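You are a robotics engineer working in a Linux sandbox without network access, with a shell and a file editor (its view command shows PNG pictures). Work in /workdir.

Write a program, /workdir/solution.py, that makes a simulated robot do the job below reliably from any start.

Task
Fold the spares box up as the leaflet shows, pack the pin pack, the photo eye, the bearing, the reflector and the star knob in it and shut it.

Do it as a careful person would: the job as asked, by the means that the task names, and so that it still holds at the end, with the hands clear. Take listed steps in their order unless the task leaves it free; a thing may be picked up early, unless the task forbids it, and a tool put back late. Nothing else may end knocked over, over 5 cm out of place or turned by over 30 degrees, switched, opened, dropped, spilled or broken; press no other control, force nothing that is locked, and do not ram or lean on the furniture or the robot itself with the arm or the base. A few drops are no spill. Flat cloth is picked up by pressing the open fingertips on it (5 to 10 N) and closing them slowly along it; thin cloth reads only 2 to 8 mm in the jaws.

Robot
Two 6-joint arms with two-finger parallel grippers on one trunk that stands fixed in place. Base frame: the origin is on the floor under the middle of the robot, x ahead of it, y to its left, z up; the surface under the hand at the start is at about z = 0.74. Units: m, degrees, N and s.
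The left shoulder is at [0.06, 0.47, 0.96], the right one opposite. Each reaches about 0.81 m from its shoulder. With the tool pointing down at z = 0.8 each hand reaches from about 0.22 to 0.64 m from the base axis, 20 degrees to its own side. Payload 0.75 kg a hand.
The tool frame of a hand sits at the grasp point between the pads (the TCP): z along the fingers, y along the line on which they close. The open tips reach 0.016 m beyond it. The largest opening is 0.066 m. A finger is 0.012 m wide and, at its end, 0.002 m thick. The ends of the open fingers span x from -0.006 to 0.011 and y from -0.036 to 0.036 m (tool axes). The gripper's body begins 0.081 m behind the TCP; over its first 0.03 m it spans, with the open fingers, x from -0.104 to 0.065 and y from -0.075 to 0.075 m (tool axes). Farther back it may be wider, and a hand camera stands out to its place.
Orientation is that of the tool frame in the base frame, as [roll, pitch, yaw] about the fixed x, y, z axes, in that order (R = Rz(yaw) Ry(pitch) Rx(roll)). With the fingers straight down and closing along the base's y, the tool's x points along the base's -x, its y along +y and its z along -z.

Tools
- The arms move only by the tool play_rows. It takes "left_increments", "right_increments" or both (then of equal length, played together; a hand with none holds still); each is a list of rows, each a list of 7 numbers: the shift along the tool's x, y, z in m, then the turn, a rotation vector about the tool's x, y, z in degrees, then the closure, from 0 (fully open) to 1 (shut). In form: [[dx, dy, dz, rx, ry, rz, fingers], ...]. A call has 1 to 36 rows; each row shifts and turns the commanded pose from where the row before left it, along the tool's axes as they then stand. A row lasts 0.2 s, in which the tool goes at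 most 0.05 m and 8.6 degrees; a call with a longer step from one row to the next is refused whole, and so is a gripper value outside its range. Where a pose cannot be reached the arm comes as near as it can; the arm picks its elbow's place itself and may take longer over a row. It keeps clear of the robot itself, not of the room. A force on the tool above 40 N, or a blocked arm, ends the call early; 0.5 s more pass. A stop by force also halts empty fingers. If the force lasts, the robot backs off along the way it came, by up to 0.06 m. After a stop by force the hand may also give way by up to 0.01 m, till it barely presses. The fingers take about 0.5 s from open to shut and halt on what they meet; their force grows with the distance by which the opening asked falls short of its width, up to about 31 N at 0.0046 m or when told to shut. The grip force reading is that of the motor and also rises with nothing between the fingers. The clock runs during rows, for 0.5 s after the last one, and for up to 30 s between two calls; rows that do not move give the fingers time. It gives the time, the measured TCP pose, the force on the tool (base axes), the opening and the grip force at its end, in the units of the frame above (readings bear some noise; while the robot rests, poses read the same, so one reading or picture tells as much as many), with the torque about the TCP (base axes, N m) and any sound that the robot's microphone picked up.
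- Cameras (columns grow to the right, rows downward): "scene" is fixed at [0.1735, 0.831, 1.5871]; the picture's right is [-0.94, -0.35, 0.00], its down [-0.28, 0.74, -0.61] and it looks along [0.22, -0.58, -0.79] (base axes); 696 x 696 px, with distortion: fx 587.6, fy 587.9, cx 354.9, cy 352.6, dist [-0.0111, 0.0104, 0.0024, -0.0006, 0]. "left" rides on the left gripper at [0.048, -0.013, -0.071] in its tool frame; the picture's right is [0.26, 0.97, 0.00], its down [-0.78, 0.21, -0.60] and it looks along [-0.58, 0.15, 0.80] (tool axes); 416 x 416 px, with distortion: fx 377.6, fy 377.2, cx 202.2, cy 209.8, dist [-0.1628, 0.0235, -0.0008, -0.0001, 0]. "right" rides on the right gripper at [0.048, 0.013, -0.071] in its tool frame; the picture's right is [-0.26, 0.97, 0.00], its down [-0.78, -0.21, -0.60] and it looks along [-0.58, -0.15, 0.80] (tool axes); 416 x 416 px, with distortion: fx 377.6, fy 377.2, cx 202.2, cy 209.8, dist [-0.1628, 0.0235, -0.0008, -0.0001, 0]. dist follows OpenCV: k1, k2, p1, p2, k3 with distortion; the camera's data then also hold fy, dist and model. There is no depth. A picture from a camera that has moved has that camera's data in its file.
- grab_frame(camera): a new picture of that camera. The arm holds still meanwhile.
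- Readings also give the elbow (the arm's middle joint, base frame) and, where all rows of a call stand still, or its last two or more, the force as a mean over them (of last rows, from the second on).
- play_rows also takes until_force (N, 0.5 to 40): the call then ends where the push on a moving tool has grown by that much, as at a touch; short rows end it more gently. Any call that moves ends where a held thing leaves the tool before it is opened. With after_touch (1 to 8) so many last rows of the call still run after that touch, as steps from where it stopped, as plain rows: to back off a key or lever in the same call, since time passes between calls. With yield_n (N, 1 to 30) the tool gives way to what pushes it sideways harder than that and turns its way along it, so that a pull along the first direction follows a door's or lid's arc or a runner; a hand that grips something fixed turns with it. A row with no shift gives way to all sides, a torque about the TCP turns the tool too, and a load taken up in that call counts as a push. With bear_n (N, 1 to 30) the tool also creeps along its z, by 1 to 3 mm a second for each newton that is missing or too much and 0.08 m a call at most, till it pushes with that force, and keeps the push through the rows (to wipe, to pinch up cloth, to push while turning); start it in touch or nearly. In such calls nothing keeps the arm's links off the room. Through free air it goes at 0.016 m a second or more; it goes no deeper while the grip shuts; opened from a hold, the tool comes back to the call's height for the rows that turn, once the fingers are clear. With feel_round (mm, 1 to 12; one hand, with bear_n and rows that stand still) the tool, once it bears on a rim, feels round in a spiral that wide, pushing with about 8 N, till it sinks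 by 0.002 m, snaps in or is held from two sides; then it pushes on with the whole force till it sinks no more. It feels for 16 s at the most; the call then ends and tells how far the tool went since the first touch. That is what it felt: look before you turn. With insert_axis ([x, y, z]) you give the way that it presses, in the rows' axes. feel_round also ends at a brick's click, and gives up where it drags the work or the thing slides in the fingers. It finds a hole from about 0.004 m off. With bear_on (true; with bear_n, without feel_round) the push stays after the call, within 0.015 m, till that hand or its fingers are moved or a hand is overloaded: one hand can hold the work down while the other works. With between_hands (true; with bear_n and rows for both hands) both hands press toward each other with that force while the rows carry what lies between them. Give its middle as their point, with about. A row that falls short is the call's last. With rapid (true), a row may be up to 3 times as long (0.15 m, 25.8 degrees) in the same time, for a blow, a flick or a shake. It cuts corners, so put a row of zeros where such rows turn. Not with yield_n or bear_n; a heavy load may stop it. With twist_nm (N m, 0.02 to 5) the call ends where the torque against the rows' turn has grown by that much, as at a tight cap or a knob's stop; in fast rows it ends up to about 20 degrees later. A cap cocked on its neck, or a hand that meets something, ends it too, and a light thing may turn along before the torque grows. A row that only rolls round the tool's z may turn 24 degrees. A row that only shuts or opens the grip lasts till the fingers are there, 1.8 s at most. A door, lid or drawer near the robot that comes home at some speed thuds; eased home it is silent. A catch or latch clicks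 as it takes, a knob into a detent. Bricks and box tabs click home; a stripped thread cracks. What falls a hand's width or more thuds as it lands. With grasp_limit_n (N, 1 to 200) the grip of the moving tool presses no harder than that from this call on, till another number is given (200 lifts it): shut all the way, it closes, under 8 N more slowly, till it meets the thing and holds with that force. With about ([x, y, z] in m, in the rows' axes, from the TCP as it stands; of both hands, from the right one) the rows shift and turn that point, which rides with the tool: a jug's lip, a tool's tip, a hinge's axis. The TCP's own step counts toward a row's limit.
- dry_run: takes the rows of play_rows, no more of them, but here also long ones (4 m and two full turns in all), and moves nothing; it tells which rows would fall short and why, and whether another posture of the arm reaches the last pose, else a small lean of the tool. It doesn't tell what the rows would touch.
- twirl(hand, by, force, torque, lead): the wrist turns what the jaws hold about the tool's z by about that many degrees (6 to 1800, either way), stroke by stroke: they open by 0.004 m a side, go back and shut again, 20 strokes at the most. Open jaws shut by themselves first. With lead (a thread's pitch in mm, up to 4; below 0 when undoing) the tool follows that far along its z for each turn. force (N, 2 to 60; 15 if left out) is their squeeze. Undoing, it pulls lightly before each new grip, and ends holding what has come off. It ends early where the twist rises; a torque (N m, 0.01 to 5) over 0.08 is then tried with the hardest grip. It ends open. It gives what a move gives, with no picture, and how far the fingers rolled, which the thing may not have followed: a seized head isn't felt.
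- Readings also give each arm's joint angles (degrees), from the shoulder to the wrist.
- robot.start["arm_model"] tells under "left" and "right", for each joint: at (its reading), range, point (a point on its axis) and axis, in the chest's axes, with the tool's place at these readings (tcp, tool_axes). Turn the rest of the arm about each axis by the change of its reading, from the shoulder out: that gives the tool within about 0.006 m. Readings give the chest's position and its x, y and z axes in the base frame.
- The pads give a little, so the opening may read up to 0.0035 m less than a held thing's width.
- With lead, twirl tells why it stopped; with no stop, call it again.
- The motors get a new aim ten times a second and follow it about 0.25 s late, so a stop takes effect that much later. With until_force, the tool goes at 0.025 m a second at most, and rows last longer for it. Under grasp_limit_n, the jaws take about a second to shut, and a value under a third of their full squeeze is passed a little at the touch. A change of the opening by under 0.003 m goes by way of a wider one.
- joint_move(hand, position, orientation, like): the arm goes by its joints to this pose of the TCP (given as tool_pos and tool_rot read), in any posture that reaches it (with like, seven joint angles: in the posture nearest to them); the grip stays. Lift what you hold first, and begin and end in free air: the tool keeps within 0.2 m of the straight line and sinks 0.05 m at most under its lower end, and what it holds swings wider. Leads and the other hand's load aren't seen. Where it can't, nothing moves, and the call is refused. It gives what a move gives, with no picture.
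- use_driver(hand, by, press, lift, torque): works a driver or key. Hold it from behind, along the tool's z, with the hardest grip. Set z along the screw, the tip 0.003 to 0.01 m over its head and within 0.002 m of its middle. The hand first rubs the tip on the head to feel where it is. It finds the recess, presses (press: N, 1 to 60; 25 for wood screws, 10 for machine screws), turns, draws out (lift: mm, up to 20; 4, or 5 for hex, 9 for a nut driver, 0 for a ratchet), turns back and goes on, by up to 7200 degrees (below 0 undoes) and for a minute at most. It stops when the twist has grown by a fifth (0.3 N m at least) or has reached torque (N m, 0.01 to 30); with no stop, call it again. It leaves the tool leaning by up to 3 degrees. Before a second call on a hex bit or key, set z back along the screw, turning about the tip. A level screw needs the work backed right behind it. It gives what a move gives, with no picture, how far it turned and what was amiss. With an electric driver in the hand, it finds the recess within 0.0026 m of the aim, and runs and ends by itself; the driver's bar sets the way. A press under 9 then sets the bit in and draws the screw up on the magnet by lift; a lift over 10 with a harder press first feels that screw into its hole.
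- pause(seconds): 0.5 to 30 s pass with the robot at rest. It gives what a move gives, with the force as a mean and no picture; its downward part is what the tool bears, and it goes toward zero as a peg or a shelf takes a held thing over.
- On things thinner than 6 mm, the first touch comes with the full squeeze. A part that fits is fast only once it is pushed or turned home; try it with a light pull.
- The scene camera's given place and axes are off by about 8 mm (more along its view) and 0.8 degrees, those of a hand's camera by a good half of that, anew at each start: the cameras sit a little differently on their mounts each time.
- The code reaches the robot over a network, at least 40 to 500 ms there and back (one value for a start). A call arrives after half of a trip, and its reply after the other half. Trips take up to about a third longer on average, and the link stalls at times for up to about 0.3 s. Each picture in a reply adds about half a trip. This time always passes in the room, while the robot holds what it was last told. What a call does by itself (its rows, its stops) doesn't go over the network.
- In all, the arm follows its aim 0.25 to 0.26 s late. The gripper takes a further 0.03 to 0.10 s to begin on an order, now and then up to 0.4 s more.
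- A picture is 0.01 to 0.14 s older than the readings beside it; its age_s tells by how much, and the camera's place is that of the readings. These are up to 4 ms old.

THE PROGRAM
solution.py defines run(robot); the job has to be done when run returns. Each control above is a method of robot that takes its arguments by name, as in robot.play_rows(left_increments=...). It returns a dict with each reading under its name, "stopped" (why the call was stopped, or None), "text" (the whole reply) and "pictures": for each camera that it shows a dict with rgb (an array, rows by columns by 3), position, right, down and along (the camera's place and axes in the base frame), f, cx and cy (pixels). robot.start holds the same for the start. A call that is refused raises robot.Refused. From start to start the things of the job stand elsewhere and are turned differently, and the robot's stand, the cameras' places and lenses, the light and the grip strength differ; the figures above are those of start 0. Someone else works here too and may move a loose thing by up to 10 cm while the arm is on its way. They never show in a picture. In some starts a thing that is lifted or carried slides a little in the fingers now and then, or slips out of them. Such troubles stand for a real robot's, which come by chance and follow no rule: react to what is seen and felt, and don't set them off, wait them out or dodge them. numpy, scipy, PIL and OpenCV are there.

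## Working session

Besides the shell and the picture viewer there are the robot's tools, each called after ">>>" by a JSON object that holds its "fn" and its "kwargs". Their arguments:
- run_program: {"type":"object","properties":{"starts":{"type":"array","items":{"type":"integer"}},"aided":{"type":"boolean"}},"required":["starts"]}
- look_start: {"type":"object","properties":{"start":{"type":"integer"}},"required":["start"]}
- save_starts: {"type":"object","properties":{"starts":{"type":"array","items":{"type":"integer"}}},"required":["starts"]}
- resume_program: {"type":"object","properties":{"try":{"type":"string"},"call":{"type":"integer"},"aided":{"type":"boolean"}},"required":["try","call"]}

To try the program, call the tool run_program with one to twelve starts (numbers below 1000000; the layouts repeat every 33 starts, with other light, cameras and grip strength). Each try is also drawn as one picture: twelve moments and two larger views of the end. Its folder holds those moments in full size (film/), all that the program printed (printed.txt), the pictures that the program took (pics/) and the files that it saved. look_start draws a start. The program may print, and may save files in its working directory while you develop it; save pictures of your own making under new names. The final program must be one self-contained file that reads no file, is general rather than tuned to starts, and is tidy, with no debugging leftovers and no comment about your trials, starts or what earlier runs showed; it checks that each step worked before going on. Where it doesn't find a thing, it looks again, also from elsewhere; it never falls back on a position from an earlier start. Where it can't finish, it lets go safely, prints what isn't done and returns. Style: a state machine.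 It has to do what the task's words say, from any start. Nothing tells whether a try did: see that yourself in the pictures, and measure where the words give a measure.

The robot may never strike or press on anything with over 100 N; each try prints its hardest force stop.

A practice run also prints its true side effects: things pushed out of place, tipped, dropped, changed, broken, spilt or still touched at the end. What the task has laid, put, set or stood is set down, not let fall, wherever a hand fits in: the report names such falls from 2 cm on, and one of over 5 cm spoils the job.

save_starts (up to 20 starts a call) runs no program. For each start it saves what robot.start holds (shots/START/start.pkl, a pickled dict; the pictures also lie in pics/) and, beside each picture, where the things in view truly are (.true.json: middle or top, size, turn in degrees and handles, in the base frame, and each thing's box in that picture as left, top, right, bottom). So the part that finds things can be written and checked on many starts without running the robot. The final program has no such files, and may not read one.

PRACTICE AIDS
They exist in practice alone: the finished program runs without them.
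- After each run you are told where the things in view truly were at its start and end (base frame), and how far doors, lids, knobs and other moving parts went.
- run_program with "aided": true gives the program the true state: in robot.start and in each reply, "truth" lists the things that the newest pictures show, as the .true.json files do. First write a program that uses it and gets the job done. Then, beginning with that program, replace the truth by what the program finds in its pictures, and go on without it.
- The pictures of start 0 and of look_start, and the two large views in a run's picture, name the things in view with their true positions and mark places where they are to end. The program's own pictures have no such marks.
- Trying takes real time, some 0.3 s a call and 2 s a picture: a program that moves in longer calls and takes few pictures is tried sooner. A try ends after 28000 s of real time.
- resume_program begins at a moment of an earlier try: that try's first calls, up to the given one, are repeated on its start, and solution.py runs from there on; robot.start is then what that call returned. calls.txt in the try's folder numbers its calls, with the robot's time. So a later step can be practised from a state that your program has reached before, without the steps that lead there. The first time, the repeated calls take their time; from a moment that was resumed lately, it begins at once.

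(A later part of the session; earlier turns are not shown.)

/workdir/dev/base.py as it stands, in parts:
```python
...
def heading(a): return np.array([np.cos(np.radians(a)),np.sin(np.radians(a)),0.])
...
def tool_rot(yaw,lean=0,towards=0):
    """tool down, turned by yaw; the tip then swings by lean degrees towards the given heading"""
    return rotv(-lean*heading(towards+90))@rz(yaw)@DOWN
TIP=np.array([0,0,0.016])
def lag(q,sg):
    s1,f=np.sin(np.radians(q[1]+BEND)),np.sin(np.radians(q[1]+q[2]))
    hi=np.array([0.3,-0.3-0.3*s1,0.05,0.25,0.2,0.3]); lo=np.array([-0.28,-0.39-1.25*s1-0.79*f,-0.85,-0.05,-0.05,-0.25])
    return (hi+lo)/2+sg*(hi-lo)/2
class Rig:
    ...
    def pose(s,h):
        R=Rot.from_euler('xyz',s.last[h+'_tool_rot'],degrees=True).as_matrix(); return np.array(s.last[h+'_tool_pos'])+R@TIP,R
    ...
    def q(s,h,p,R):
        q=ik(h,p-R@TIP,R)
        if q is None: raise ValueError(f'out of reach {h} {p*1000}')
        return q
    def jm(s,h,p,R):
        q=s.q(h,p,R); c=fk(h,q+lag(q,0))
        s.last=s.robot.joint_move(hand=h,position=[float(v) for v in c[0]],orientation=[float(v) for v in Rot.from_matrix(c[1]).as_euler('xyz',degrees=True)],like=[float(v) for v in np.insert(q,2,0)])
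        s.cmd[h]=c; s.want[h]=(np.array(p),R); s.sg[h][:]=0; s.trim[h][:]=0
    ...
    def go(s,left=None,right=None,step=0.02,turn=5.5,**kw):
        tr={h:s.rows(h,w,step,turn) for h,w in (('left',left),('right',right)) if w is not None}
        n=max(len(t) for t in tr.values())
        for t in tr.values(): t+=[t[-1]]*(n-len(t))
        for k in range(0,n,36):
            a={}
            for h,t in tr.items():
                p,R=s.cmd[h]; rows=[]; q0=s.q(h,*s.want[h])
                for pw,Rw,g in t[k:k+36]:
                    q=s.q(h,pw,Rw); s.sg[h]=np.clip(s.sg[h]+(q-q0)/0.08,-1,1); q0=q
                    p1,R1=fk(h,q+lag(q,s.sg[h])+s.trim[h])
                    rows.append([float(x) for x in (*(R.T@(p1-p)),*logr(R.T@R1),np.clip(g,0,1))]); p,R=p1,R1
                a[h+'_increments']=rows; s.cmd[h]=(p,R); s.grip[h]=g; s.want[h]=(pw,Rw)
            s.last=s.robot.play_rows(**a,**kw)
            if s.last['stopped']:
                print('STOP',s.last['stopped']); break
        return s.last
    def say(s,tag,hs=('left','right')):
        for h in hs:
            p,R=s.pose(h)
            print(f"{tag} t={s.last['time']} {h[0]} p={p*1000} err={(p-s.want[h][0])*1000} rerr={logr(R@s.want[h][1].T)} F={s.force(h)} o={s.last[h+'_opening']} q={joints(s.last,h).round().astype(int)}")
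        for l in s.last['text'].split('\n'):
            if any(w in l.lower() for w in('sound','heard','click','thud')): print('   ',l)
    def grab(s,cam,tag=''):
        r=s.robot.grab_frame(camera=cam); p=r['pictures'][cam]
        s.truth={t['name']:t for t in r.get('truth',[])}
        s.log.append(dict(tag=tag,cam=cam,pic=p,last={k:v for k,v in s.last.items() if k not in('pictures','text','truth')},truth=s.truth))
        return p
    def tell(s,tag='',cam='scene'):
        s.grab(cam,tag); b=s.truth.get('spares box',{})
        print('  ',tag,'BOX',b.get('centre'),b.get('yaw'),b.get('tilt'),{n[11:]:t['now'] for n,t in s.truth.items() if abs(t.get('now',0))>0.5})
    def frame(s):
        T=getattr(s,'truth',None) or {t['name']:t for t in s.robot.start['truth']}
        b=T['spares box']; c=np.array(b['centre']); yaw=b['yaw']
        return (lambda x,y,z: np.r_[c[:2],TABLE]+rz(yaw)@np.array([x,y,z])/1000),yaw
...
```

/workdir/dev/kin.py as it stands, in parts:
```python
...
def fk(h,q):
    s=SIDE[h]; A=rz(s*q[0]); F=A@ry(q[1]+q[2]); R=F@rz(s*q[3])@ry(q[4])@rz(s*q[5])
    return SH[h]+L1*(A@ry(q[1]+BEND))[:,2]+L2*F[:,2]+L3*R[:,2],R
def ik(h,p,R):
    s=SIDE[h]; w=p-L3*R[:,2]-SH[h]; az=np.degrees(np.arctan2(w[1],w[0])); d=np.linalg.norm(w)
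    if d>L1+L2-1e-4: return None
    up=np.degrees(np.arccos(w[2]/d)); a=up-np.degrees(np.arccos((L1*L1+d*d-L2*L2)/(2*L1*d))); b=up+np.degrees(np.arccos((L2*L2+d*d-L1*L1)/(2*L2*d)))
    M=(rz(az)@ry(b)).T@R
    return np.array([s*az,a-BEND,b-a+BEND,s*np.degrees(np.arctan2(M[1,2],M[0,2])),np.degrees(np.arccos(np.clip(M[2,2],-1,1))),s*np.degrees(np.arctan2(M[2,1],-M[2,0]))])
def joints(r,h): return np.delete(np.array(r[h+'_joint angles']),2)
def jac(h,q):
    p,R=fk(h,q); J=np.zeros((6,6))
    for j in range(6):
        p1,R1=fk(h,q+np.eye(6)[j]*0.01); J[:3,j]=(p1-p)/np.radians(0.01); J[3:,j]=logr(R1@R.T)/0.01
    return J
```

View /workdir/tmp/a.png

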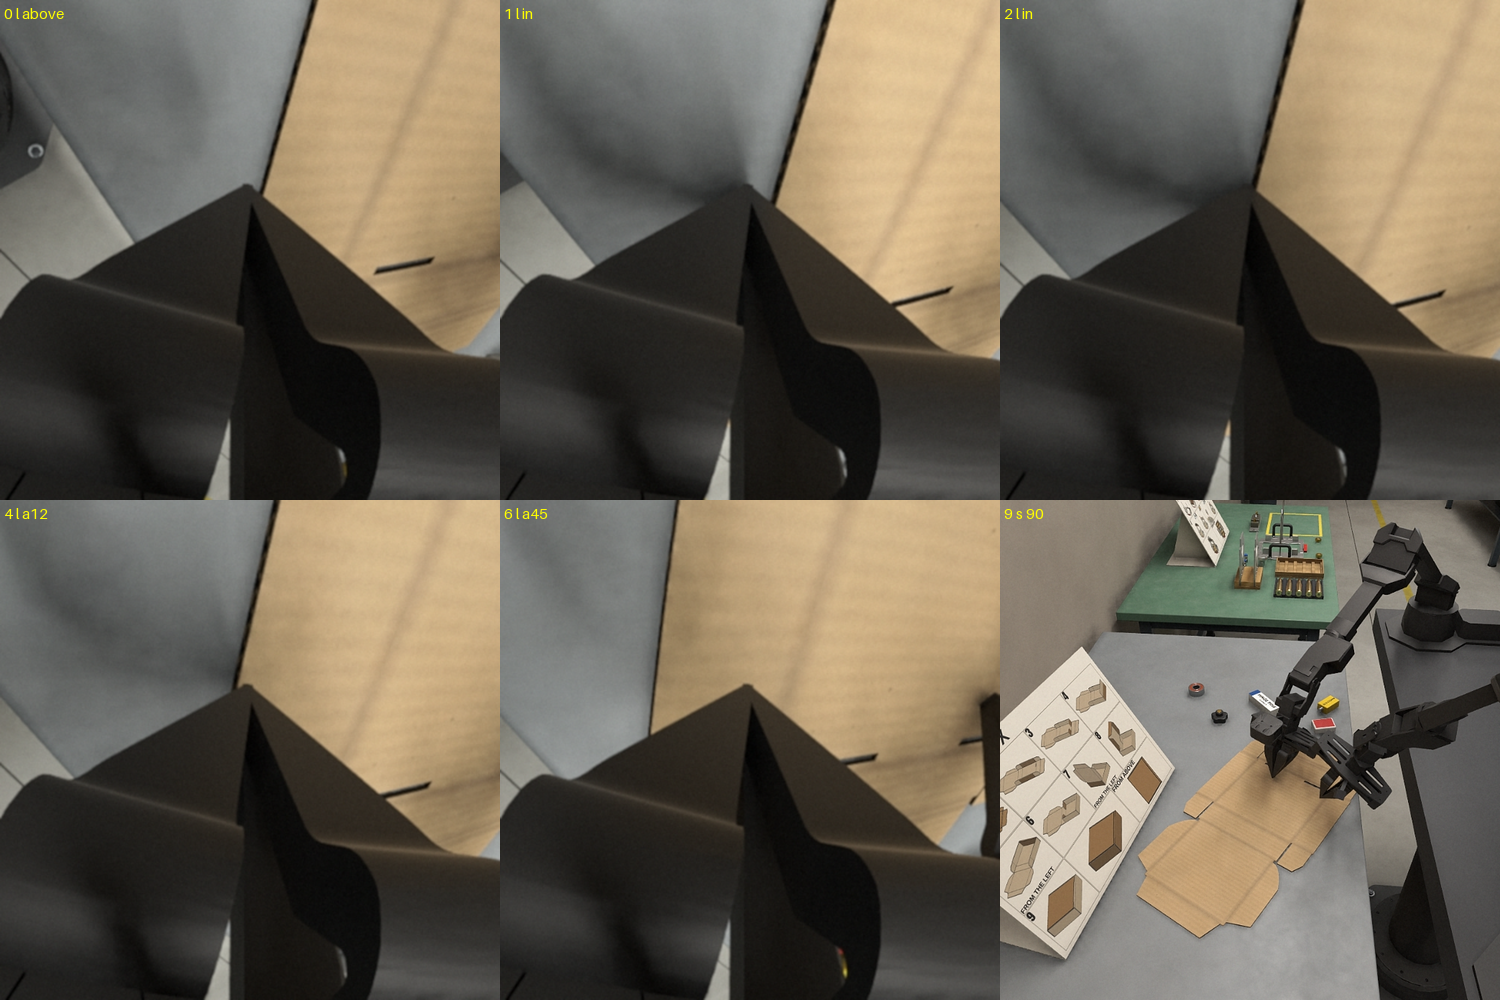

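```bash
cd /workdir; cat > dev/e3.py <<'E'
def main(g):
    B,yaw=g.frame()
    Rr=tool_rot(55,20,55)
    g.jm('right',B(30,-40,100),Rr); g.go(right=[(B(30,-40,30),None,1)])
    g.go(right=[(B(30,-40,-8)-heading(55)*0.012,)],step=0.01); g.say('hold',['right']); g.tell('held'); B,yaw=g.frame()
    Rl=tool_rot(yaw-90,25,yaw)
    g.jm('left',B(-150,0,100),Rl); g.go(left=[(B(-145,0,20),None,1)])
    g.go(left=[(B(-145,0,-3),)],step=0.005); z0=g.pose('left')[0][2]*1000-740
    g.go(left=[(B(-124,0,z0-2),)],step=0.004); g.say('in',['left']);g.tell('in','left')
    for a in (5,12,25,45,70,90):
        r=36; g.go(left=[(B(-88.5-r*np.cos(np.radians(a)),0,z0+r*np.sin(np.radians(a))),)],step=0.005); g.say(f'a{a}',['left']); g.tell(f'a{a}','left')
    g.tell('90')
    g.go(left=[(B(-140,0,45),)]); g.tell('released')
    for a in (110,130):
        g.go(left=[(B(-130,0,15),),(B(-88.5-r*np.cos(np.radians(60)),0,r*np.sin(np.radians(60))),),(B(-88.5,0,r),),(B(-88.5-r*np.cos(np.radians(a)),0,r*np.sin(np.radians(a))),)],step=0.01); g.say(f'a{a}',['left']); g.tell(f'a{a}')
        g.go(left=[(B(-88.5,0,r),),(B(-140,0,45),)]); g.tell('released')
    g.robot.pause(seconds=20); g.tell('later')
    g.go(left=[(B(-140,0,100),)]); R=tool_rot(0)
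    for p in ([0.3,0.4,0.74],[0.48,0.5,0.74]):
        p=np.array(p); g.go(left=[(p+[0,0,0.1],R),(p+[0,0,0.01],)])
        for d in ([0,0,-5],[0,0,-12],[0,0,-20],[10,0,-20],[-10,0,-20],[0,0,-20],[0,15,-20],[0,30,-20],[0,-15,-20],[0,-30,-20],[0,0,-10]):
            g.go(left=[(p+np.array(d)/1000,),(None,),(None,),(None,)],step=0.01)
            g.log.append(dict(tag='k',cam=None,want=g.q('left',*g.want['left']),cmd=ik('left',*g.cmd['left']),last={k:v for k,v in g.last.items() if k not in('pictures','text','truth')}))
        g.go(left=[(p+[0,0,0.1],R)])
E
./mk base.py kin.py e3.py
```

```text
(no output)
```

>>> {"fn": "run_program", "kwargs": {"starts": [23], "aided": true}}

```text
start 23: the program ran to its end; ended at 99 s after 61 calls; force stops 2, the hardest at 53 N; side effects: spares is still touched; picture: runs/009_start23/film.png
truly, at the start (base frame, m): spares box middle [0.423, 0.061, 0.741], turned -30.0 degrees; pin pack middle [0.469, -0.227, 0.751], turned 130.0 degrees; spares box inside top [0.424, 0.062, 0.743], turned -30.0 degrees; photo eye middle [0.317, -0.235, 0.75], turned 49.0 degrees; bearing middle [0.641, -0.274, 0.748], turned -65.0 degrees; reflector middle [0.327, -0.158, 0.748], turned -165.0 degrees; star knob middle [0.569, -0.169, 0.752], turned 61.0 degrees; spares box left side middle [0.328, 0.114, 0.741], turned to 0.0 degrees (shut 90.0, open 0.0); spares box left front ear middle [0.277, 0.024, 0.741], turned to -0.0 degrees (shut 90.0, open 0.0); spares box front wall middle [0.373, -0.028, 0.741], turned to -0.0 degrees (shut 90.0, open 0.0); spares box wall top middle [0.36, -0.051, 0.741], turned to -0.0 degrees (shut 90.0, open 0.0); spares box left back ear middle [0.378, 0.202, 0.741], turned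 to 0.0 degrees (shut 90.0, open 0.0); spares box inner wall middle [0.347, -0.073, 0.741], turned to 0.0 degrees (shut 90.0, open 0.0); spares box back wall middle [0.473, 0.149, 0.741], turned to -0.0 degrees (shut 90.0, open 0.0); spares box right side middle [0.518, 0.007, 0.741], turned to 0.0 degrees (shut 90.0, open 0.0); spares box right front ear middle [0.466, -0.084, 0.741], turned to -0.0 degrees (shut 90.0, open 0.0)
truly, at the end (base frame, m): spares box middle [0.428, 0.065, 0.741], turned -30.0 degrees; pin pack middle [0.469, -0.227, 0.751], turned 130.0 degrees; spares box inside top [0.428, 0.066, 0.743], turned -30.0 degrees; photo eye middle [0.317, -0.235, 0.75], turned 49.0 degrees; bearing middle [0.641, -0.274, 0.748], turned -65.0 degrees; reflector middle [0.327, -0.158, 0.748], turned -165.0 degrees; star knob middle [0.569, -0.169, 0.752], turned 61.0 degrees; spares box front wall middle [0.377, -0.023, 0.742], turned to 0.0 degrees (shut 90.0, open 0.0); spares box wall top middle [0.364, -0.045, 0.742], turned to -0.0 degrees (shut 90.0, open 0.0); spares box right front ear middle [0.47, -0.08, 0.742], turned to 0.0 degrees (shut 90.0, open 0.0); spares box right side middle [0.522, 0.01, 0.742], turned to 0.1 degrees (shut 90.0, open 0.0); spares box inner wall middle [0.351, -0.068, 0.742], turned to -0.0 degrees (shut 90.0, open 0.0); spares box left front ear middle [0.281, 0.029, 0.742], turned to 0.0 degrees (shut 90.0, open 0.0); spares box left side middle [0.333, 0.12, 0.742], turned to 0.0 degrees (shut 90.0, open 0.0); spares box back wall middle [0.479, 0.153, 0.741], turned to 0.0 degrees (shut 90.0, open 0.0); spares box right back ear middle [0.573, 0.098, 0.742], turned to 0.0 degrees (shut 90.0, open 0.0)
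truly, parts that move: spares box left side turns from 90 (shut) to 0 (open) degrees: 0 at the start, 0 to 0.1 on the way, 0 at the end; spares box left front ear turns from 90 (shut) to 0 (open) degrees: -0 at the start, -0 to -0 on the way, 0 at the end; spares box front wall turns from 90 (shut) to 0 (open) degrees: -0 at the start, -0 to -0 on the way, 0 at the end; spares box wall top turns from 90 (shut) to 0 (open) degrees: -0 at the start, -0 to -0 on the way, -0 at the end; spares box left back ear turns from 90 (shut) to 0 (open) degrees: 0 at the start, 0 to 0.2 on the way, 0.2 at the end; spares box inner wall turns from 90 (shut) to 0 (open) degrees: 0 at the start, 0 to 0 on the way, -0 at the end; spares box back wall turns from 90 (shut) to 0 (open) degrees: -0 at the start, -0 to 0.1 on the way, 0 at the end; spares box right side turns from 90 (shut) to 0 (open) degrees: 0 at the start, 0 to 0.1 on the way, 0.1 at the end
hold t=4.3 r p=[427.1   7.7 749.2] err=[ 5.   6.2 17.2] rerr=[ 1.2 -0.9 -0.1] F=[ 0.8  1.9 17.7] o=0.0 q=[52 50 72  2 37 -4]
   held BOX [0.425, 0.064, 0.741] -29.0 0 {}
in t=11.4 l p=[312.1 123.4 739.9] err=[-4.5 -0.7  1.5] rerr=[-0.1  0.2 -0. ] F=[-7.9  8.2  6.8] o=0.0 q=[ 60  29 121 -56  15  -6]
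   in BOX [0.427, 0.064, 0.741] -30.0 0 {}
a5 t=12.6 l p=[314.8 124.4 744. ] err=[-1.4  0.1  0.5] rerr=[-0.2  0.   0.2] F=[ 2.5 -5.5 -6.7] o=0.0 q=[ 60  28 121 -54  16  -8]
   a5 BOX [0.427, 0.064, 0.741] -30.0 0 {}
a12 t=13.5 l p=[315.5 126.2 746.2] err=[-1.3  2.3 -1.7] rerr=[0.4 0.3 0.2] F=[-0.8  0.6 -5.9] o=0.0 q=[ 60  28 121 -51  16 -12]
   a12 BOX [0.427, 0.064, 0.741] -30.0 0 {}
a25 t=14.5 l p=[319.5 122.4 756.2] err=[ 0.4 -0.3  0.6] rerr=[-0.1 -0.2 -0. ] F=[-0.6 -0.1 -5. ] o=0.0 q=[ 59  26 120 -48  17 -15]
   a25 BOX [0.427, 0.064, 0.741] -30.0 0 {}
a45 t=15.8 l p=[324.9 118.8 765.4] err=[-0.4 -0.4 -0.5] rerr=[-0.  -0.1  0.1] F=[-1.1 -0.1 -6.2] o=0.0 q=[ 59  26 119 -43  18 -21]
   a45 BOX [0.427, 0.064, 0.741] -30.0 0 {}
a70 t=17.2 l p=[336.6 112.  775.6] err=[-0.2 -0.9  1.4] rerr=[ 0.1 -0.3  0.2] F=[-1.9  2.6 -2.3] o=0.0 q=[ 58  26 116 -38  20 -28]
   a70 BOX [0.427, 0.064, 0.741] -30.0 0 {}
a90 t=18.5 l p=[347.1 106.4 778.1] err=[-0.5 -0.5  1.7] rerr=[-0.1 -0.3  0.1] F=[-4.7  5.4  1.3] o=0.0 q=[ 57  26 113 -34  21 -32]
   a90 BOX [0.427, 0.064, 0.741] -30.0 0 {}
   90 BOX [0.427, 0.064, 0.741] -30.0 0 {}
   released BOX [0.427, 0.064, 0.741] -30.0 0 {}
a110 t=22.9 l p=[357.6 100.  774.7] err=[-0.7 -0.9  0.9] rerr=[-0.1 -0.   0.3] F=[-4.2  6.7  2.3] o=0.0 q=[ 56  28 111 -32  22 -34]
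   a110 BOX [0.427, 0.064, 0.741] -30.0 0 {}
   released BOX [0.427, 0.064, 0.741] -30.0 0 {}
a130 t=27.4 l p=[367.2  96.  768. ] err=[-0.6  0.3  0.4] rerr=[-0.1 -0.   0.1] F=[-4.5  6.8  2.3] o=0.0 q=[ 55  30 108 -31  21 -36]
   a130 BOX [0.427, 0.064, 0.741] -30.0 0 {}
   released BOX [0.427, 0.064, 0.741] -30.0 0 {}
   later BOX [0.427, 0.064, 0.741] -30.0 0 {}
STOP stopped in row 2 (left hand): the force on the tool passed its limit at 53 N (the readings are from after the stop); the commanded pose is now the measured one
STOP stopped in row 3 (left hand): the force on the tool passed its limit at 41 N (the readings are from after the stop); the commanded pose is now the measured one
```

```bash
cd /workdir; cat > tmp/id4.py <<'E'
exec(open('dev/base.py').read()); exec(open('dev/kin.py').read())
np.set_printoptions(precision=2)
L=[e for e in pickle.load(open('runs/009_start23/log.pkl','rb')) if e['tag']=='k']
T=[];E=[]
for e in L[:11]:
    r=e['last']; h='left'; q=joints(r,h); F=np.array(r.get('left_mean force',r['left_contact_force'])); t=jac(h,q).T@np.r_[F,r[h+'_wrist_torque']]
    print(F,np.array(r['left_tool_pos'])*1000,'dq',e['cmd']-q,'tau',t)
E
python3 tmp/id4.py
cat > dev/e4.py <<'E'
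def main(g):
    B,yaw=g.frame()
    Rr=tool_rot(55,20,55)
    g.jm('right',B(30,-40,100),Rr); g.go(right=[(B(30,-40,30),None,1)])
    g.go(right=[(B(30,-40,-12)-heading(55)*0.014,)],step=0.01); g.tell('held'); B,yaw=g.frame()
    g.jm('left',B(-150,0,100),tool_rot(yaw-90,25,yaw))
    for grip,lean,push in ((1,5,15),(1,15,15),(0.6,15,15),(0.6,30,15),(0.6,45,15),(0.6,45,25),(0.6,30,30)):
        Rl=tool_rot(yaw-90,lean,yaw); off=-Rl[:,1]*np.sign(Rl[:,1]@heading(yaw))*0.033*(1-grip)   # near finger
        P=lambda x,y,z: B(x,y,z)-off
        g.go(left=[(P(-145,0,40),Rl,grip),(P(-145,0,12),)])
        g.go(left=[(P(-145,0,-4),)],step=0.005); z0=(g.pose('left')[0]+off)[2]*1000-740
        g.go(left=[(P(-131.5+push,0,z0-3),)],step=0.004); print(grip,lean,push,'z0',round(z0,1)); g.say('in',['left']);g.tell('in','left')
        g.go(left=[(P(-131.5+push,0,z0+9),)],step=0.002); g.say('up',['left']);g.tell('up','left')
        g.go(left=[(P(-160,0,z0+9),)]); B,yaw=g.frame()
E
./mk base.py kin.py e4.py
```

```text
[-6.21  1.69 24.53] [299.1 399.7 755.9] dq [-0.32  0.69 -0.3  -0.05 -0.93  0.46] tau [ 0.14 -4.59  0.53 -0.08  1.5  -0.11]
[ 2.1 -0.6  1.7] [298.9 399.6 756.1] dq [-0.12  2.42 -0.79 -0.75 -2.69  1.16] tau [-0.03 -0.8  -1.17  0.03 -0.37  0.03]
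[-9.4   3.7  34.22] [298.9 399.7 756.1] dq [-0.32  4.3  -1.41 -0.15 -4.14  0.36] tau [-0.21 -6.27  1.16 -0.06  2.18 -0.01]
[-4.98 -0.19  2.56] [306.1 399.1 756.8] dq [-0.84  4.53 -1.61  0.45 -4.13 -0.71] tau [0.25 0.18 1.83 0.26 0.82 0.15]
[ 4.84 -0.3  -5.66] [284.3 399.4 756.4] dq [-0.37  3.89 -0.84  0.55 -4.81 -0.47] tau [-0.25  0.5  -1.54 -0.11 -0.82 -0.03]
[-4.81  0.42  2.74] [295.1 398.9 756. ] dq [-0.92  4.6  -1.81  0.55 -3.99 -0.89] tau [0.16 0.21 1.87 0.15 0.86 0.08]
[ 4.37 -2.35 -6.14] [294.2 414.2 756.3] dq [-0.87  3.9  -0.93  0.45 -4.74 -0.74] tau [ 0.18  0.5  -1.64  0.23 -0.97  0.13]
[ 4.03 -1.93 -4.87] [294.4 429.9 756.8] dq [-0.62  4.1  -0.93  0.45 -4.82 -0.39] tau [ 0.2   0.39 -1.44  0.18 -0.77  0.09]
[-4.19  2.27  2.91] [295.5 384.1 756.4] dq [-0.2   4.45 -1.67  0.05 -4.09  0.2 ] tau [-0.23  0.12  1.81 -0.02  0.83  0.06]
[-4.28  2.79  2.73] [295.9 369.2 756.2] dq [-0.18  4.36 -1.59  0.05 -3.98  0.62] tau [-0.1   0.22  1.97 -0.2   0.91 -0.13]
[ 4.16 -2.47 -6.13] [294.6 400.2 765.7] dq [-0.52  3.64 -0.75 -0.05 -4.4   0.51] tau [ 0.23  0.52 -1.56  0.14 -1.02  0.06]
```

>>> {"fn": "run_program", "kwargs": {"starts": [23], "aided": true}}

```text
start 23: the program ran to its end; ended at 71 s after 54 calls; force stops 1, the hardest at 40 N; side effects: spares is still touched; picture: runs/010_start23/film.png
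truly, at the start (base frame, m): spares box middle [0.423, 0.061, 0.741], turned -30.0 degrees; pin pack middle [0.469, -0.227, 0.751], turned 130.0 degrees; spares box inside top [0.424, 0.062, 0.743], turned -30.0 degrees; photo eye middle [0.317, -0.235, 0.75], turned 49.0 degrees; bearing middle [0.641, -0.274, 0.748], turned -65.0 degrees; reflector middle [0.327, -0.158, 0.748], turned -165.0 degrees; star knob middle [0.569, -0.169, 0.752], turned 61.0 degrees; spares box left side middle [0.328, 0.114, 0.741], turned to 0.0 degrees (shut 90.0, open 0.0); spares box left front ear middle [0.277, 0.024, 0.741], turned to -0.0 degrees (shut 90.0, open 0.0); spares box front wall middle [0.373, -0.028, 0.741], turned to -0.0 degrees (shut 90.0, open 0.0); spares box wall top middle [0.36, -0.051, 0.741], turned to -0.0 degrees (shut 90.0, open 0.0); spares box left back ear middle [0.378, 0.202, 0.741], turned to 0.0 degrees (shut 90.0, open 0.0); spares box inner wall middle [0.347, -0.073, 0.741], turned to 0.0 degrees (shut 90.0, open 0.0); spares box back wall middle [0.473, 0.149, 0.741], turned to -0.0 degrees (shut 90.0, open 0.0); spares box right side middle [0.518, 0.007, 0.741], turned to 0.0 degrees (shut 90.0, open 0.0); spares box right front ear middle [0.466, -0.084, 0.741], turned to -0.0 degrees (shut 90.0, open 0.0)
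truly, at the end (base frame, m): spares box middle [0.426, 0.065, 0.741], turned -29.0 degrees; pin pack middle [0.469, -0.227, 0.751], turned 130.0 degrees; spares box inside top [0.427, 0.066, 0.743], turned -29.0 degrees; photo eye middle [0.317, -0.235, 0.75], turned 49.0 degrees; bearing middle [0.641, -0.274, 0.748], turned -65.0 degrees; reflector middle [0.327, -0.158, 0.748], turned -165.0 degrees; star knob middle [0.569, -0.169, 0.752], turned 61.0 degrees; spares box front wall middle [0.376, -0.024, 0.742], turned to 0.0 degrees (shut 90.0, open 0.0); spares box wall top middle [0.363, -0.046, 0.742], turned to -0.0 degrees (shut 90.0, open 0.0); spares box right side middle [0.521, 0.012, 0.742], turned to 0.1 degrees (shut 90.0, open 0.0); spares box right front ear middle [0.47, -0.079, 0.742], turned to 0.0 degrees (shut 90.0, open 0.0); spares box inner wall middle [0.351, -0.069, 0.742], turned to -0.0 degrees (shut 90.0, open 0.0); spares box left side middle [0.33, 0.118, 0.742], turned to 0.1 degrees (shut 90.0, open 0.0); spares box left front ear middle [0.28, 0.027, 0.742], turned to 0.0 degrees (shut 90.0, open 0.0); spares box back wall middle [0.475, 0.154, 0.741], turned to 0.0 degrees (shut 90.0, open 0.0); spares box right back ear middle [0.57, 0.1, 0.742], turned to 0.0 degrees (shut 90.0, open 0.0)
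truly, parts that move: spares box left side turns from 90 (shut) to 0 (open) degrees: 0 at the start, 0 to 0.1 on the way, 0.1 at the end; spares box left front ear turns from 90 (shut) to 0 (open) degrees: -0 at the start, -0 to -0 on the way, 0 at the end; spares box front wall turns from 90 (shut) to 0 (open) degrees: -0 at the start, -0 to -0 on the way, 0 at the end; spares box wall top turns from 90 (shut) to 0 (open) degrees: -0 at the start, -0 to -0 on the way, -0 at the end; spares box left back ear turns from 90 (shut) to 0 (open) degrees: 0 at the start, 0 to 0.1 on the way, 0.1 at the end; spares box inner wall turns from 90 (shut) to 0 (open) degrees: 0 at the start, 0 to 0 on the way, -0 at the end; spares box back wall turns from 90 (shut) to 0 (open) degrees: -0 at the start, -0 to -0 on the way, 0 at the end; spares box right side turns from 90 (shut) to 0 (open) degrees: 0 at the start, 0 to 0.1 on the way, 0.1 at the end
0.6] o=0.0 q=[ 56  31 109  -4  38 -61]
   in BOX [0.426, 0.065, 0.741] -29.0 0 {}
up t=12.9 l p=[297.  138.2 755.2] err=[-26.1  17.7   6.3] rerr=[ 1.3  1.  -0.1] F=[ 2.8 -3.5 -5.6] o=0.0 q=[ 56  29 109  -3  39 -61]
   up BOX [0.426, 0.065, 0.741] -29.0 0 {}
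1 15 15 z0 22.5
in t=19.3 l p=[293.1 141.3 783.6] err=[-31.1  19.8  24.1] rerr=[ 2.   1.3 -0.5] F=[-1.   0.3 -5.3] o=0.0 q=[ 58  21 118 -14  32 -50]
   in BOX [0.426, 0.065, 0.741] -29.0 0 {}
up t=21.1 l p=[294.  139.9 794.2] err=[-30.1  18.5  22.7] rerr=[ 2.1  1.3 -0.5] F=[-0.8 -0.4 -6.1] o=0.0 q=[ 58  20 117 -13  33 -51]
   up BOX [0.426, 0.065, 0.741] -29.0 0 {}
0.6 15 15 z0 18.5
in t=27.5 l p=[303.4 135.9 781. ] err=[-31.8  20.6  22.1] rerr=[ 1.9  1.4 -0.4] F=[-4.2  4.2  1.1] o=0.0268 q=[ 58  23 115 -13  32 -52]
   in BOX [0.426, 0.065, 0.741] -29.0 0 {}
up t=29.4 l p=[304.8 134.6 792.8] err=[-30.5  19.3  21.9] rerr=[ 2.   1.6 -0.4] F=[-0.6 -0.8 -5.5] o=0.0268 q=[ 57  21 114 -12  34 -53]
   up BOX [0.426, 0.065, 0.741] -29.0 0 {}
0.6 30 15 z0 45.7
in t=36.4 l p=[302.7 137.2 833.4] err=[-31.4  21.3  44.1] rerr=[ 2.6  1.5 -0.4] F=[-1.2 -1.4 -5.9] o=0.0268 q=[ 62  12 124 -38  26 -26]
   in BOX [0.426, 0.065, 0.741] -29.0 0 {}
up t=38.3 l p=[303.3 136.8 846. ] err=[-30.8  20.8  44.7] rerr=[ 2.4  1.5 -0.4] F=[-0.9 -1.2 -6.3] o=0.0268 q=[ 62  10 124 -35  28 -29]
   up BOX [0.426, 0.065, 0.741] -29.0 0 {}
0.6 45 15 z0 71.3
in t=46.4 l p=[300.4 133.9 887.9] err=[-31.9  17.   70.3] rerr=[ 2.7  1.9 -0.3] F=[-0.9 -0.6 -4.7] o=0.0268 q=[ 67   3 131 -67  28   4]
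   in BOX [0.426, 0.065, 0.741] -29.0 0 {}
up t=48.3 l p=[302.4 134.5 899.8] err=[-29.9  17.6  70.2] rerr=[ 2.7  1.9 -0.1] F=[-0.4 -0.1 -5.8] o=0.0268 q=[ 67   1 130 -63  28  -1]
   up BOX [0.426, 0.065, 0.741] -29.0 0 {}
0.6 45 25 z0 72.8
in t=57.2 l p=[309.8 129.5 889.3] err=[-31.3  17.4  70.2] rerr=[ 2.5  2.  -0.3] F=[ 0.5 -0.1 -6.1] o=0.0268 q=[ 66   4 129 -66  27   2]
   in BOX [0.426, 0.065, 0.741] -29.0 0 {}
up t=59.1 l p=[310.2 129.9 901. ] err=[-30.8  17.8  69.9] rerr=[ 2.5  2.  -0.2] F=[-1.1 -0.2 -5.1] o=0.0268 q=[ 66   2 128 -62  28  -3]
   up BOX [0.426, 0.065, 0.741] -29.0 0 {}
0.6 30 30 z0 71.7
in t=68.3 l p=[315.8 127.3 884.6] err=[-31.4  18.7  69.3] rerr=[2.9 1.8 0. ] F=[-0.2 -1.3 -6. ] o=0.0268 q=[ 61   8 118 -27  35 -39]
   in BOX [0.426, 0.065, 0.741] -29.0 0 {}
up t=70.1 l p=[316.8 126.3 895.4] err=[-30.4  17.7  68.1] rerr=[2.9 1.9 0. ] F=[-0.6 -1.  -5.5] o=0.0268 q=[ 61   6 116 -26  37 -41]
   up BOX [0.426, 0.065, 0.741] -29.0 0 {}
```

```bash
cd /workdir; head -8 runs/010_start23/printed.txt | cut -c1-250; grep -c STOP runs/010_start23/printed.txt; sed -n 1,22p runs/010_start23/calls.txt | tr '\n' ';'; python3 - <<'E'
import pickle
L=pickle.load(open('/workdir/runs/010_start23/log.pkl','rb'))
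print(L[3]['last'].keys())
E
```

```text
   held BOX [0.425, 0.064, 0.741] -29.0 0 {}
STOP stopped in row 5 (left hand): the force on the tool passed its limit at 40 N (the readings are from after the stop); the commanded pose is now the measured one
1 5 15 z0 -0.1
in t=11.1 l p=[297.5 137.9 740.9] err=[-25.6  17.4   4. ] rerr=[ 1.7  1.1 -0.3] F=[ 1.1 -1.1  0.6] o=0.0 q=[ 56  31 109  -4  38 -61]
   in BOX [0.426, 0.065, 0.741] -29.0 0 {}
up t=12.9 l p=[297.  138.2 755.2] err=[-26.1  17.7   6.3] rerr=[ 1.3  1.  -0.1] F=[ 2.8 -3.5 -5.6] o=0.0 q=[ 56  29 109  -3  39 -61]
   up BOX [0.426, 0.065, 0.741] -29.0 0 {}
1 15 15 z0 22.5
1
1 1.5 s joint_move;2 2.9 s play_rows;3 4.5 s play_rows;4 4.6 s grab_frame;5 6.6 s joint_move;6 8.3 s play_rows;7 9.7 s play_rows;8 11.1 s play_rows;9 11.1 s grab_frame;10 12.9 s play_rows;11 13.0 s grab_frame;12 14.4 s play_rows;13 15.8 s play_rows;14 16.7 s play_rows;15 19.3 s play_rows;16 19.3 s grab_frame;17 21.1 s play_rows;18 21.2 s grab_frame;19 22.4 s play_rows;20 23.8 s play_rows;21 25.1 s play_rows;22 27.5 s play_rows;dict_keys(['stopped', 'time', 'left_tool_pos', 'left_tool_rot', 'left_contact_force', 'left_wrist_torque', 'left_opening', 'left_finger_force', 'left_joint angles', 'left_elbow', 'right_tool_pos', 'right_tool_rot', 'right_contact_force', 'right_wrist_torque', 'right_opening', 'right_finger_force', 'right_joint angles', 'right_elbow', "left joints allow a turn about the tool's z of", 'chest position', 'chest axes', 'stops so far'])
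```

```bash
cd /workdir; python3 - <<'E'
s=open('dev/base.py').read()
s=s.replace("""            if s.last['stopped']:
                print('STOP',s.last['stopped']); break
""","""            for l in s.last['text'].split('\\n'):
                if not l.startswith(('time:','left_','right_','chest','stops so')) and 'joints allow' not in l: print('  MSG',l[:260])
            if s.last['stopped']:
                for h in tr:
                    p,R=s.pose(h); s.cmd[h]=(p-R@TIP,R); s.want[h]=(p,R)
                break
""")
s=s.replace("""    def say(s""","""    def sync(s,h):
        q=ik(h,np.array(s.last[h+'_tool_pos']),s.pose(h)[1]); s.cmd[h]=fk(h,q+lag(q,s.sg[h])); s.want[h]=s.pose(h)
    def say(s""")
s=s.replace("""        for l in s.last['text'].split('\\n'):
            if any(w in l.lower() for w in('sound','heard','click','thud')): print('   ',l)
""","")
open('dev/base.py','w').write(s)
E
cat > dev/e4.py <<'E'
def main(g):
    B,yaw=g.frame()
    Rr=tool_rot(55,25,55)
    g.jm('right',B(30,-40,100),Rr); g.go(right=[(B(30,-40,30),None,1)])
    g.go(right=[(B(30,-40,0),),(B(100,-50,2),),(B(85,-50,0),),(B(85,-50,-10)-heading(55)*0.014,)],step=0.01); g.tell('held'); B,yaw=g.frame()
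    g.jm('left',B(-150,0,100),tool_rot(yaw-90,25,yaw))
    for grip,lean,push in ((1,5,12),(1,15,15),(0.6,15,15),(0.6,30,15),(0.6,42,15),(0.6,30,25)):
        Rl=tool_rot(yaw-90,lean,yaw); off=-Rl[:,1]*np.sign(Rl[:,1]@heading(yaw))*0.033*(1-grip)   # near finger
        P=lambda x,y,z: B(x,y,z)-off
        g.go(left=[(P(-142,0,40),Rl,grip),(P(-142,0,12),)]); g.sync('left')
        g.go(left=[(P(-142,0,-3),)],step=0.005); z0=(g.pose('left')[0]+off)[2]*1000-740
        g.go(left=[(P(-131.5+push,0,z0-2),)],step=0.004); print(grip,lean,push,'z0',round(z0,1)); g.say('in',['left']);g.tell('in','left')
        g.go(left=[(P(-131.5+push,0,z0+9),)],step=0.002); g.say('up',['left']);g.tell('up','left')
        g.go(left=[(P(-160,0,z0+9),)]); B,yaw=g.frame()
E
./mk base.py kin.py e4.py
```

```text
(no output)
```

>>> {"fn": "run_program", "kwargs": {"starts": [23], "aided": true}}

```text
start 23: the program ran to its end; ended at 57 s after 47 calls; force stops 0; side effects: spares is still touched; picture: runs/011_start23/film.png
truly, at the start (base frame, m): spares box middle [0.423, 0.061, 0.741], turned -30.0 degrees; pin pack middle [0.469, -0.227, 0.751], turned 130.0 degrees; spares box inside top [0.424, 0.062, 0.743], turned -30.0 degrees; photo eye middle [0.317, -0.235, 0.75], turned 49.0 degrees; bearing middle [0.641, -0.274, 0.748], turned -65.0 degrees; reflector middle [0.327, -0.158, 0.748], turned -165.0 degrees; star knob middle [0.569, -0.169, 0.752], turned 61.0 degrees; spares box left side middle [0.328, 0.114, 0.741], turned to 0.0 degrees (shut 90.0, open 0.0); spares box left front ear middle [0.277, 0.024, 0.741], turned to -0.0 degrees (shut 90.0, open 0.0); spares box front wall middle [0.373, -0.028, 0.741], turned to -0.0 degrees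 (shut 90.0, open 0.0); spares box wall top middle [0.36, -0.051, 0.741], turned to -0.0 degrees (shut 90.0, open 0.0); spares box left back ear middle [0.378, 0.202, 0.741], turned to 0.0 degrees (shut 90.0, open 0.0); spares box inner wall middle [0.347, -0.073, 0.741], turned to 0.0 degrees (shut 90.0, open 0.0); spares box back wall middle [0.473, 0.149, 0.741], turned to -0.0 degrees (shut 90.0, open 0.0); spares box right side middle [0.518, 0.007, 0.741], turned to 0.0 degrees (shut 90.0, open 0.0); spares box right front ear middle [0.466, -0.084, 0.741], turned to -0.0 degrees (shut 90.0, open 0.0)
truly, at the end (base frame, m): spares box middle [0.487, 0.006, 0.741], turned -20.0 degrees; spares box inside top [0.487, 0.008, 0.743], turned -20.0 degrees; photo eye middle [0.317, -0.235, 0.75], turned 49.0 degrees; bearing middle [0.641, -0.274, 0.748], turned -65.0 degrees; reflector middle [0.327, -0.158, 0.748], turned -165.0 degrees; star knob middle [0.571, -0.171, 0.752], turned 60.0 degrees; spares box front wall middle [0.452, -0.089, 0.741], turned to 0.0 degrees (shut 90.0, open 0.0); spares box left side middle [0.384, 0.044, 0.741], turned to -0.0 degrees (shut 90.0, open 0.0); spares box wall top middle [0.443, -0.113, 0.742], turned to -0.0 degrees (shut 90.0, open 0.0); spares box inner wall middle [0.434, -0.137, 0.742], turned to -0.0 degrees (shut 90.0, open 0.0); spares box right side middle [0.589, -0.031, 0.742], turned to 0.2 degrees (shut 90.0, open 0.0); spares box right front ear middle [0.553, -0.129, 0.742], turned to 0.1 degrees (shut 90.0, open 0.0); spares box left front ear middle [0.348, -0.054, 0.742], turned to 0.1 degrees (shut 90.0, open 0.0); spares box left back ear middle [0.42, 0.139, 0.742], turned to 0.1 degrees (shut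 90.0, open 0.0); spares box back wall middle [0.522, 0.102, 0.741], turned to 0.0 degrees (shut 90.0, open 0.0); spares box right back ear middle [0.624, 0.064, 0.742], turned to 0.1 degrees (shut 90.0, open 0.0)
truly, parts that move: spares box left side turns from 90 (shut) to 0 (open) degrees: 0 at the start, 0 to 4.8 on the way, -0 at the end; spares box left front ear turns from 90 (shut) to 0 (open) degrees: -0 at the start, -0 to 0.1 on the way, 0.1 at the end; spares box front wall turns from 90 (shut) to 0 (open) degrees: -0 at the start, -0 to -0 on the way, 0 at the end; spares box wall top turns from 90 (shut) to 0 (open) degrees: -0 at the start, -0 to -0 on the way, -0 at the end; spares box left back ear turns from 90 (shut) to 0 (open) degrees: 0 at the start, 0 to 0.1 on the way, 0.1 at the end; spares box inner wall turns from 90 (shut) to 0 (open) degrees: 0 at the start, 0 to 0 on the way, -0 at the end; spares box back wall turns from 90 (shut) to 0 (open) degrees: -0 at the start, -0 to -0 on the way, 0 at the end; spares box right side turns from 90 (shut) to 0 (open) degrees: 0 at the start, 0 to 0.2 on the way, 0.2 at the end
   held BOX [0.458, 0.031, 0.741] -25.0 0 {}
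1 5 12 z0 -0.0
in t=13.3 l p=[337.7  79.7 740.2] err=[-12.   -1.8   2.3] rerr=[ 1.   1.1 -0.6] F=[-15.1  16.6  16.2] o=0.0 q=[ 56  40  90  -3  47 -58]
   in BOX [0.461, 0.027, 0.741] -25.0 0 {}
up t=15.2 l p=[350.7  79.2 748.1] err=[ 1.  -2.3 -0.9] rerr=[-0.3  0.1  0.1] F=[ 0.7 -1.6 -4.7] o=0.0 q=[ 54  40  89  -3  47 -58]
   up BOX [0.465, 0.024, 0.741] -24.0 0 {'left side': 1.4}
1 15 15 z0 -1.1
in t=21.4 l p=[347.   67.  738.9] err=[-11.6  -4.4   2. ] rerr=[ 0.5  0.8 -0.5] F=[-14.1  14.   12.1] o=0.0 q=[ 58  39  95 -14  35 -46]
   in BOX [0.47, 0.018, 0.741] -23.0 0 {'left side': 2.0}
up t=23.2 l p=[348.3  68.4 741.5] err=[-10.3  -3.   -6.5] rerr=[ 0.6  1.1 -0.3] F=[-1.7 -4.6 -7.5] o=0.0 q=[ 58  38  95 -13  35 -47]
   up BOX [0.471, 0.019, 0.742] -24.0 0 {'left side': 4.8}
0.6 15 15 z0 -0.3
in t=29.2 l p=[363.5  61.6 743.1] err=[-12.8   0.4   2. ] rerr=[ 1.3  1.1 -0.7] F=[-17.8  17.6  16.3] o=0.0287 q=[ 57  40  90 -12  39 -49]
   in BOX [0.473, 0.016, 0.741] -23.0 0 {}
up t=31.0 l p=[364.5  59.6 744.4] err=[-11.7  -1.6  -7.7] rerr=[ 1.1  1.2 -0.5] F=[-4.4 -0.4 -7.5] o=0.0272 q=[ 57  41  90 -12  39 -49]
   up BOX [0.475, 0.015, 0.741] -23.0 0 {'left side': 2.0}
0.6 30 15 z0 0.1
in t=37.2 l p=[368.2  50.3 746.4] err=[-10.1  -5.7   1.6] rerr=[ 0.1  0.2 -0.9] F=[-12.6  11.9  12.2] o=0.0272 q=[ 61  38 100 -46  24 -13]
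   in BOX [0.478, 0.012, 0.741] -22.0 0 {'left side': 0.7}
up t=39.0 l p=[378.6  56.9 752.6] err=[ 0.3  0.9 -3.1] rerr=[-0.1  0.1  0.1] F=[ 2.3 -5.1 -6.2] o=0.026 q=[ 59  38 100 -45  25 -15]
   up BOX [0.478, 0.012, 0.741] -22.0 0 {'left side': 0.9}
0.6 42 15 z0 2.3
in t=45.2 l p=[368.   44.5 750.9] err=[-11.   -7.4   1.7] rerr=[-0.4 -0.2 -1.6] F=[-11.3  11.2  10.3] o=0.0264 q=[ 64  39 106 -90  26  33]
   in BOX [0.478, 0.013, 0.741] -22.0 0 {'left side': 0.6}
up t=47.0 l p=[377.3  55.4 755.8] err=[-1.8  3.4 -4.3] rerr=[ 0.2  0.  -0.3] F=[ 2.4 -5.3 -7.8] o=0.026 q=[ 63  38 107 -88  26  31]
   up BOX [0.478, 0.013, 0.741] -22.0 0 {}
0.6 30 25 z0 0.1
in t=53.4 l p=[374.8  38.6 746.2] err=[-15.  -10.1   1.5] rerr=[-0.2  0.3 -1.2] F=[-12.7  11.6  10.8] o=0.027 q=[ 61  40  96 -45  26 -15]
   in BOX [0.487, 0.006, 0.741] -20.0 0 {}
up t=55.3 l p=[383.7  47.9 751.3] err=[-6.2 -0.7 -4.4] rerr=[ 0.3  0.6 -0.3] F=[ 2.2 -5.4 -6.6] o=0.026 q=[ 60  39  97 -43  26 -17]
   up BOX [0.487, 0.006, 0.741] -20.0 0 {}
```

```bash
cd /workdir; cat > dev/e5.py <<'E'
def main(g):
    R=tool_rot(0)
    g.jm('left',np.array([0.45,0.5,0.9]),R)
    for p,R in (([0.45,0.55,0.74],tool_rot(0)),([0.5,0.62,0.74],tool_rot(90,20,100))):
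        p=np.array(p); g.go(left=[(p+[0,0,0.05],R,1),(p+[0,0,0.01],)]); g.sync('left')
        q0=g.q('left',p,R); J=jac('left',q0); C=np.array([0.8,0.216,0.252,1.3,1.5,5])
        for F in ([0,0,-3],[0,0,-8],[0,0,-14],[0,0,-20],[4,0,-20],[8,0,-20],[12,0,-20],[0,0,-20],[-4,0,-20],[-8,0,-20],[-12,0,-20],[0,0,-20],[0,4,-20],[0,8,-20],[0,12,-20],[0,0,-20],[0,-4,-20],[0,-8,-20],[0,-12,-20],[0,0,-10]):
            dq=C*(J[:3].T@F); pp,RR=fk('left',q0+dq); g.go(left=[(pp+RR@TIP,RR),(None,),(None,),(None,)])
            g.log.append(dict(tag='k',cam=None,F=F,sg=g.sg['left'].copy(),cmd=ik('left',*g.cmd['left']),last={k:v for k,v in g.last.items() if k not in('pictures','text','truth')}))
        g.go(left=[(p+[0,0,0.1],R)])
E
./mk base.py kin.py e5.py
```

```text
(no output)
```

>>> {"fn": "run_program", "kwargs": {"starts": [23]}}

```text
start 23: the program ran to its end; ended at 68 s after 45 calls; force stops 1, the hardest at 40 N; side effects: none; picture: runs/012_start23/film.png
truly, at the start (base frame, m): spares box middle [0.423, 0.061, 0.741], turned -30.0 degrees; pin pack middle [0.469, -0.227, 0.751], turned 130.0 degrees; spares box inside top [0.424, 0.062, 0.743], turned -30.0 degrees; photo eye middle [0.317, -0.235, 0.75], turned 49.0 degrees; bearing middle [0.641, -0.274, 0.748], turned -65.0 degrees; reflector middle [0.327, -0.158, 0.748], turned -165.0 degrees; star knob middle [0.569, -0.169, 0.752], turned 61.0 degrees; spares box left side middle [0.328, 0.114, 0.741], turned to 0.0 degrees (shut 90.0, open 0.0); spares box left front ear middle [0.277, 0.024, 0.741], turned to -0.0 degrees (shut 90.0, open 0.0); spares box front wall middle [0.373, -0.028, 0.741], turned to -0.0 degrees (shut 90.0, open 0.0); spares box wall top middle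 [0.36, -0.051, 0.741], turned to -0.0 degrees (shut 90.0, open 0.0); spares box left back ear middle [0.378, 0.202, 0.741], turned to 0.0 degrees (shut 90.0, open 0.0); spares box inner wall middle [0.347, -0.073, 0.741], turned to 0.0 degrees (shut 90.0, open 0.0); spares box back wall middle [0.473, 0.149, 0.741], turned to -0.0 degrees (shut 90.0, open 0.0); spares box right side middle [0.518, 0.007, 0.741], turned to 0.0 degrees (shut 90.0, open 0.0); spares box right front ear middle [0.466, -0.084, 0.741], turned to -0.0 degrees (shut 90.0, open 0.0)
truly, at the end (base frame, m): spares box middle [0.423, 0.061, 0.741], turned -30.0 degrees; pin pack middle [0.469, -0.227, 0.751], turned 130.0 degrees; spares box inside top [0.424, 0.062, 0.743], turned -30.0 degrees; photo eye middle [0.317, -0.235, 0.75], turned 49.0 degrees; bearing middle [0.641, -0.274, 0.748], turned -65.0 degrees; reflector middle [0.327, -0.158, 0.748], turned -165.0 degrees; star knob middle [0.569, -0.169, 0.752], turned 61.0 degrees; spares box inner wall middle [0.347, -0.073, 0.741], turned to 0.0 degrees (shut 90.0, open 0.0); spares box lid flap middle [0.566, 0.313, 0.741], turned to 0.0 degrees (shut 90.0, open 0.0); spares box wall top middle [0.36, -0.051, 0.741], turned to -0.0 degrees (shut 90.0, open 0.0); spares box right front ear middle [0.466, -0.084, 0.741], turned to -0.0 degrees (shut 90.0, open 0.0); spares box front wall middle [0.373, -0.028, 0.741], turned to -0.0 degrees (shut 90.0, open 0.0); spares box left lid wing middle [0.436, 0.284, 0.741], turned to 0.0 degrees (shut 90.0, open 0.0); spares box left front ear middle [0.277, 0.024, 0.741], turned to -0.0 degrees (shut 90.0, open 0.0); spares box lid middle [0.52, 0.233, 0.741], turned to 0.0 degrees (shut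 90.0, open 0.0); spares box right side middle [0.518, 0.007, 0.741], turned to 0.0 degrees (shut 90.0, open 0.0)
truly, parts that move: spares box left side turns from 90 (shut) to 0 (open) degrees: 0 at the start, 0 to 0 on the way, 0 at the end; spares box left front ear turns from 90 (shut) to 0 (open) degrees: -0 at the start, -0 to -0 on the way, -0 at the end; spares box front wall turns from 90 (shut) to 0 (open) degrees: -0 at the start, -0 to -0 on the way, -0 at the end; spares box wall top turns from 90 (shut) to 0 (open) degrees: -0 at the start, -0 to -0 on the way, -0 at the end; spares box left back ear turns from 90 (shut) to 0 (open) degrees: 0 at the start, 0 to 0 on the way, 0 at the end; spares box inner wall turns from 90 (shut) to 0 (open) degrees: 0 at the start, 0 to 0 on the way, 0 at the end; spares box back wall turns from 90 (shut) to 0 (open) degrees: -0 at the start, -0 to -0 on the way, -0 at the end; spares box right side turns from 90 (shut) to 0 (open) degrees: 0 at the start, 0 to 0 on the way, 0 at the end
  MSG stopped in row 3 (left hand): the force on the tool passed its limit at 40 N (the readings are from after the stop); the commanded pose is now the measured one
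```

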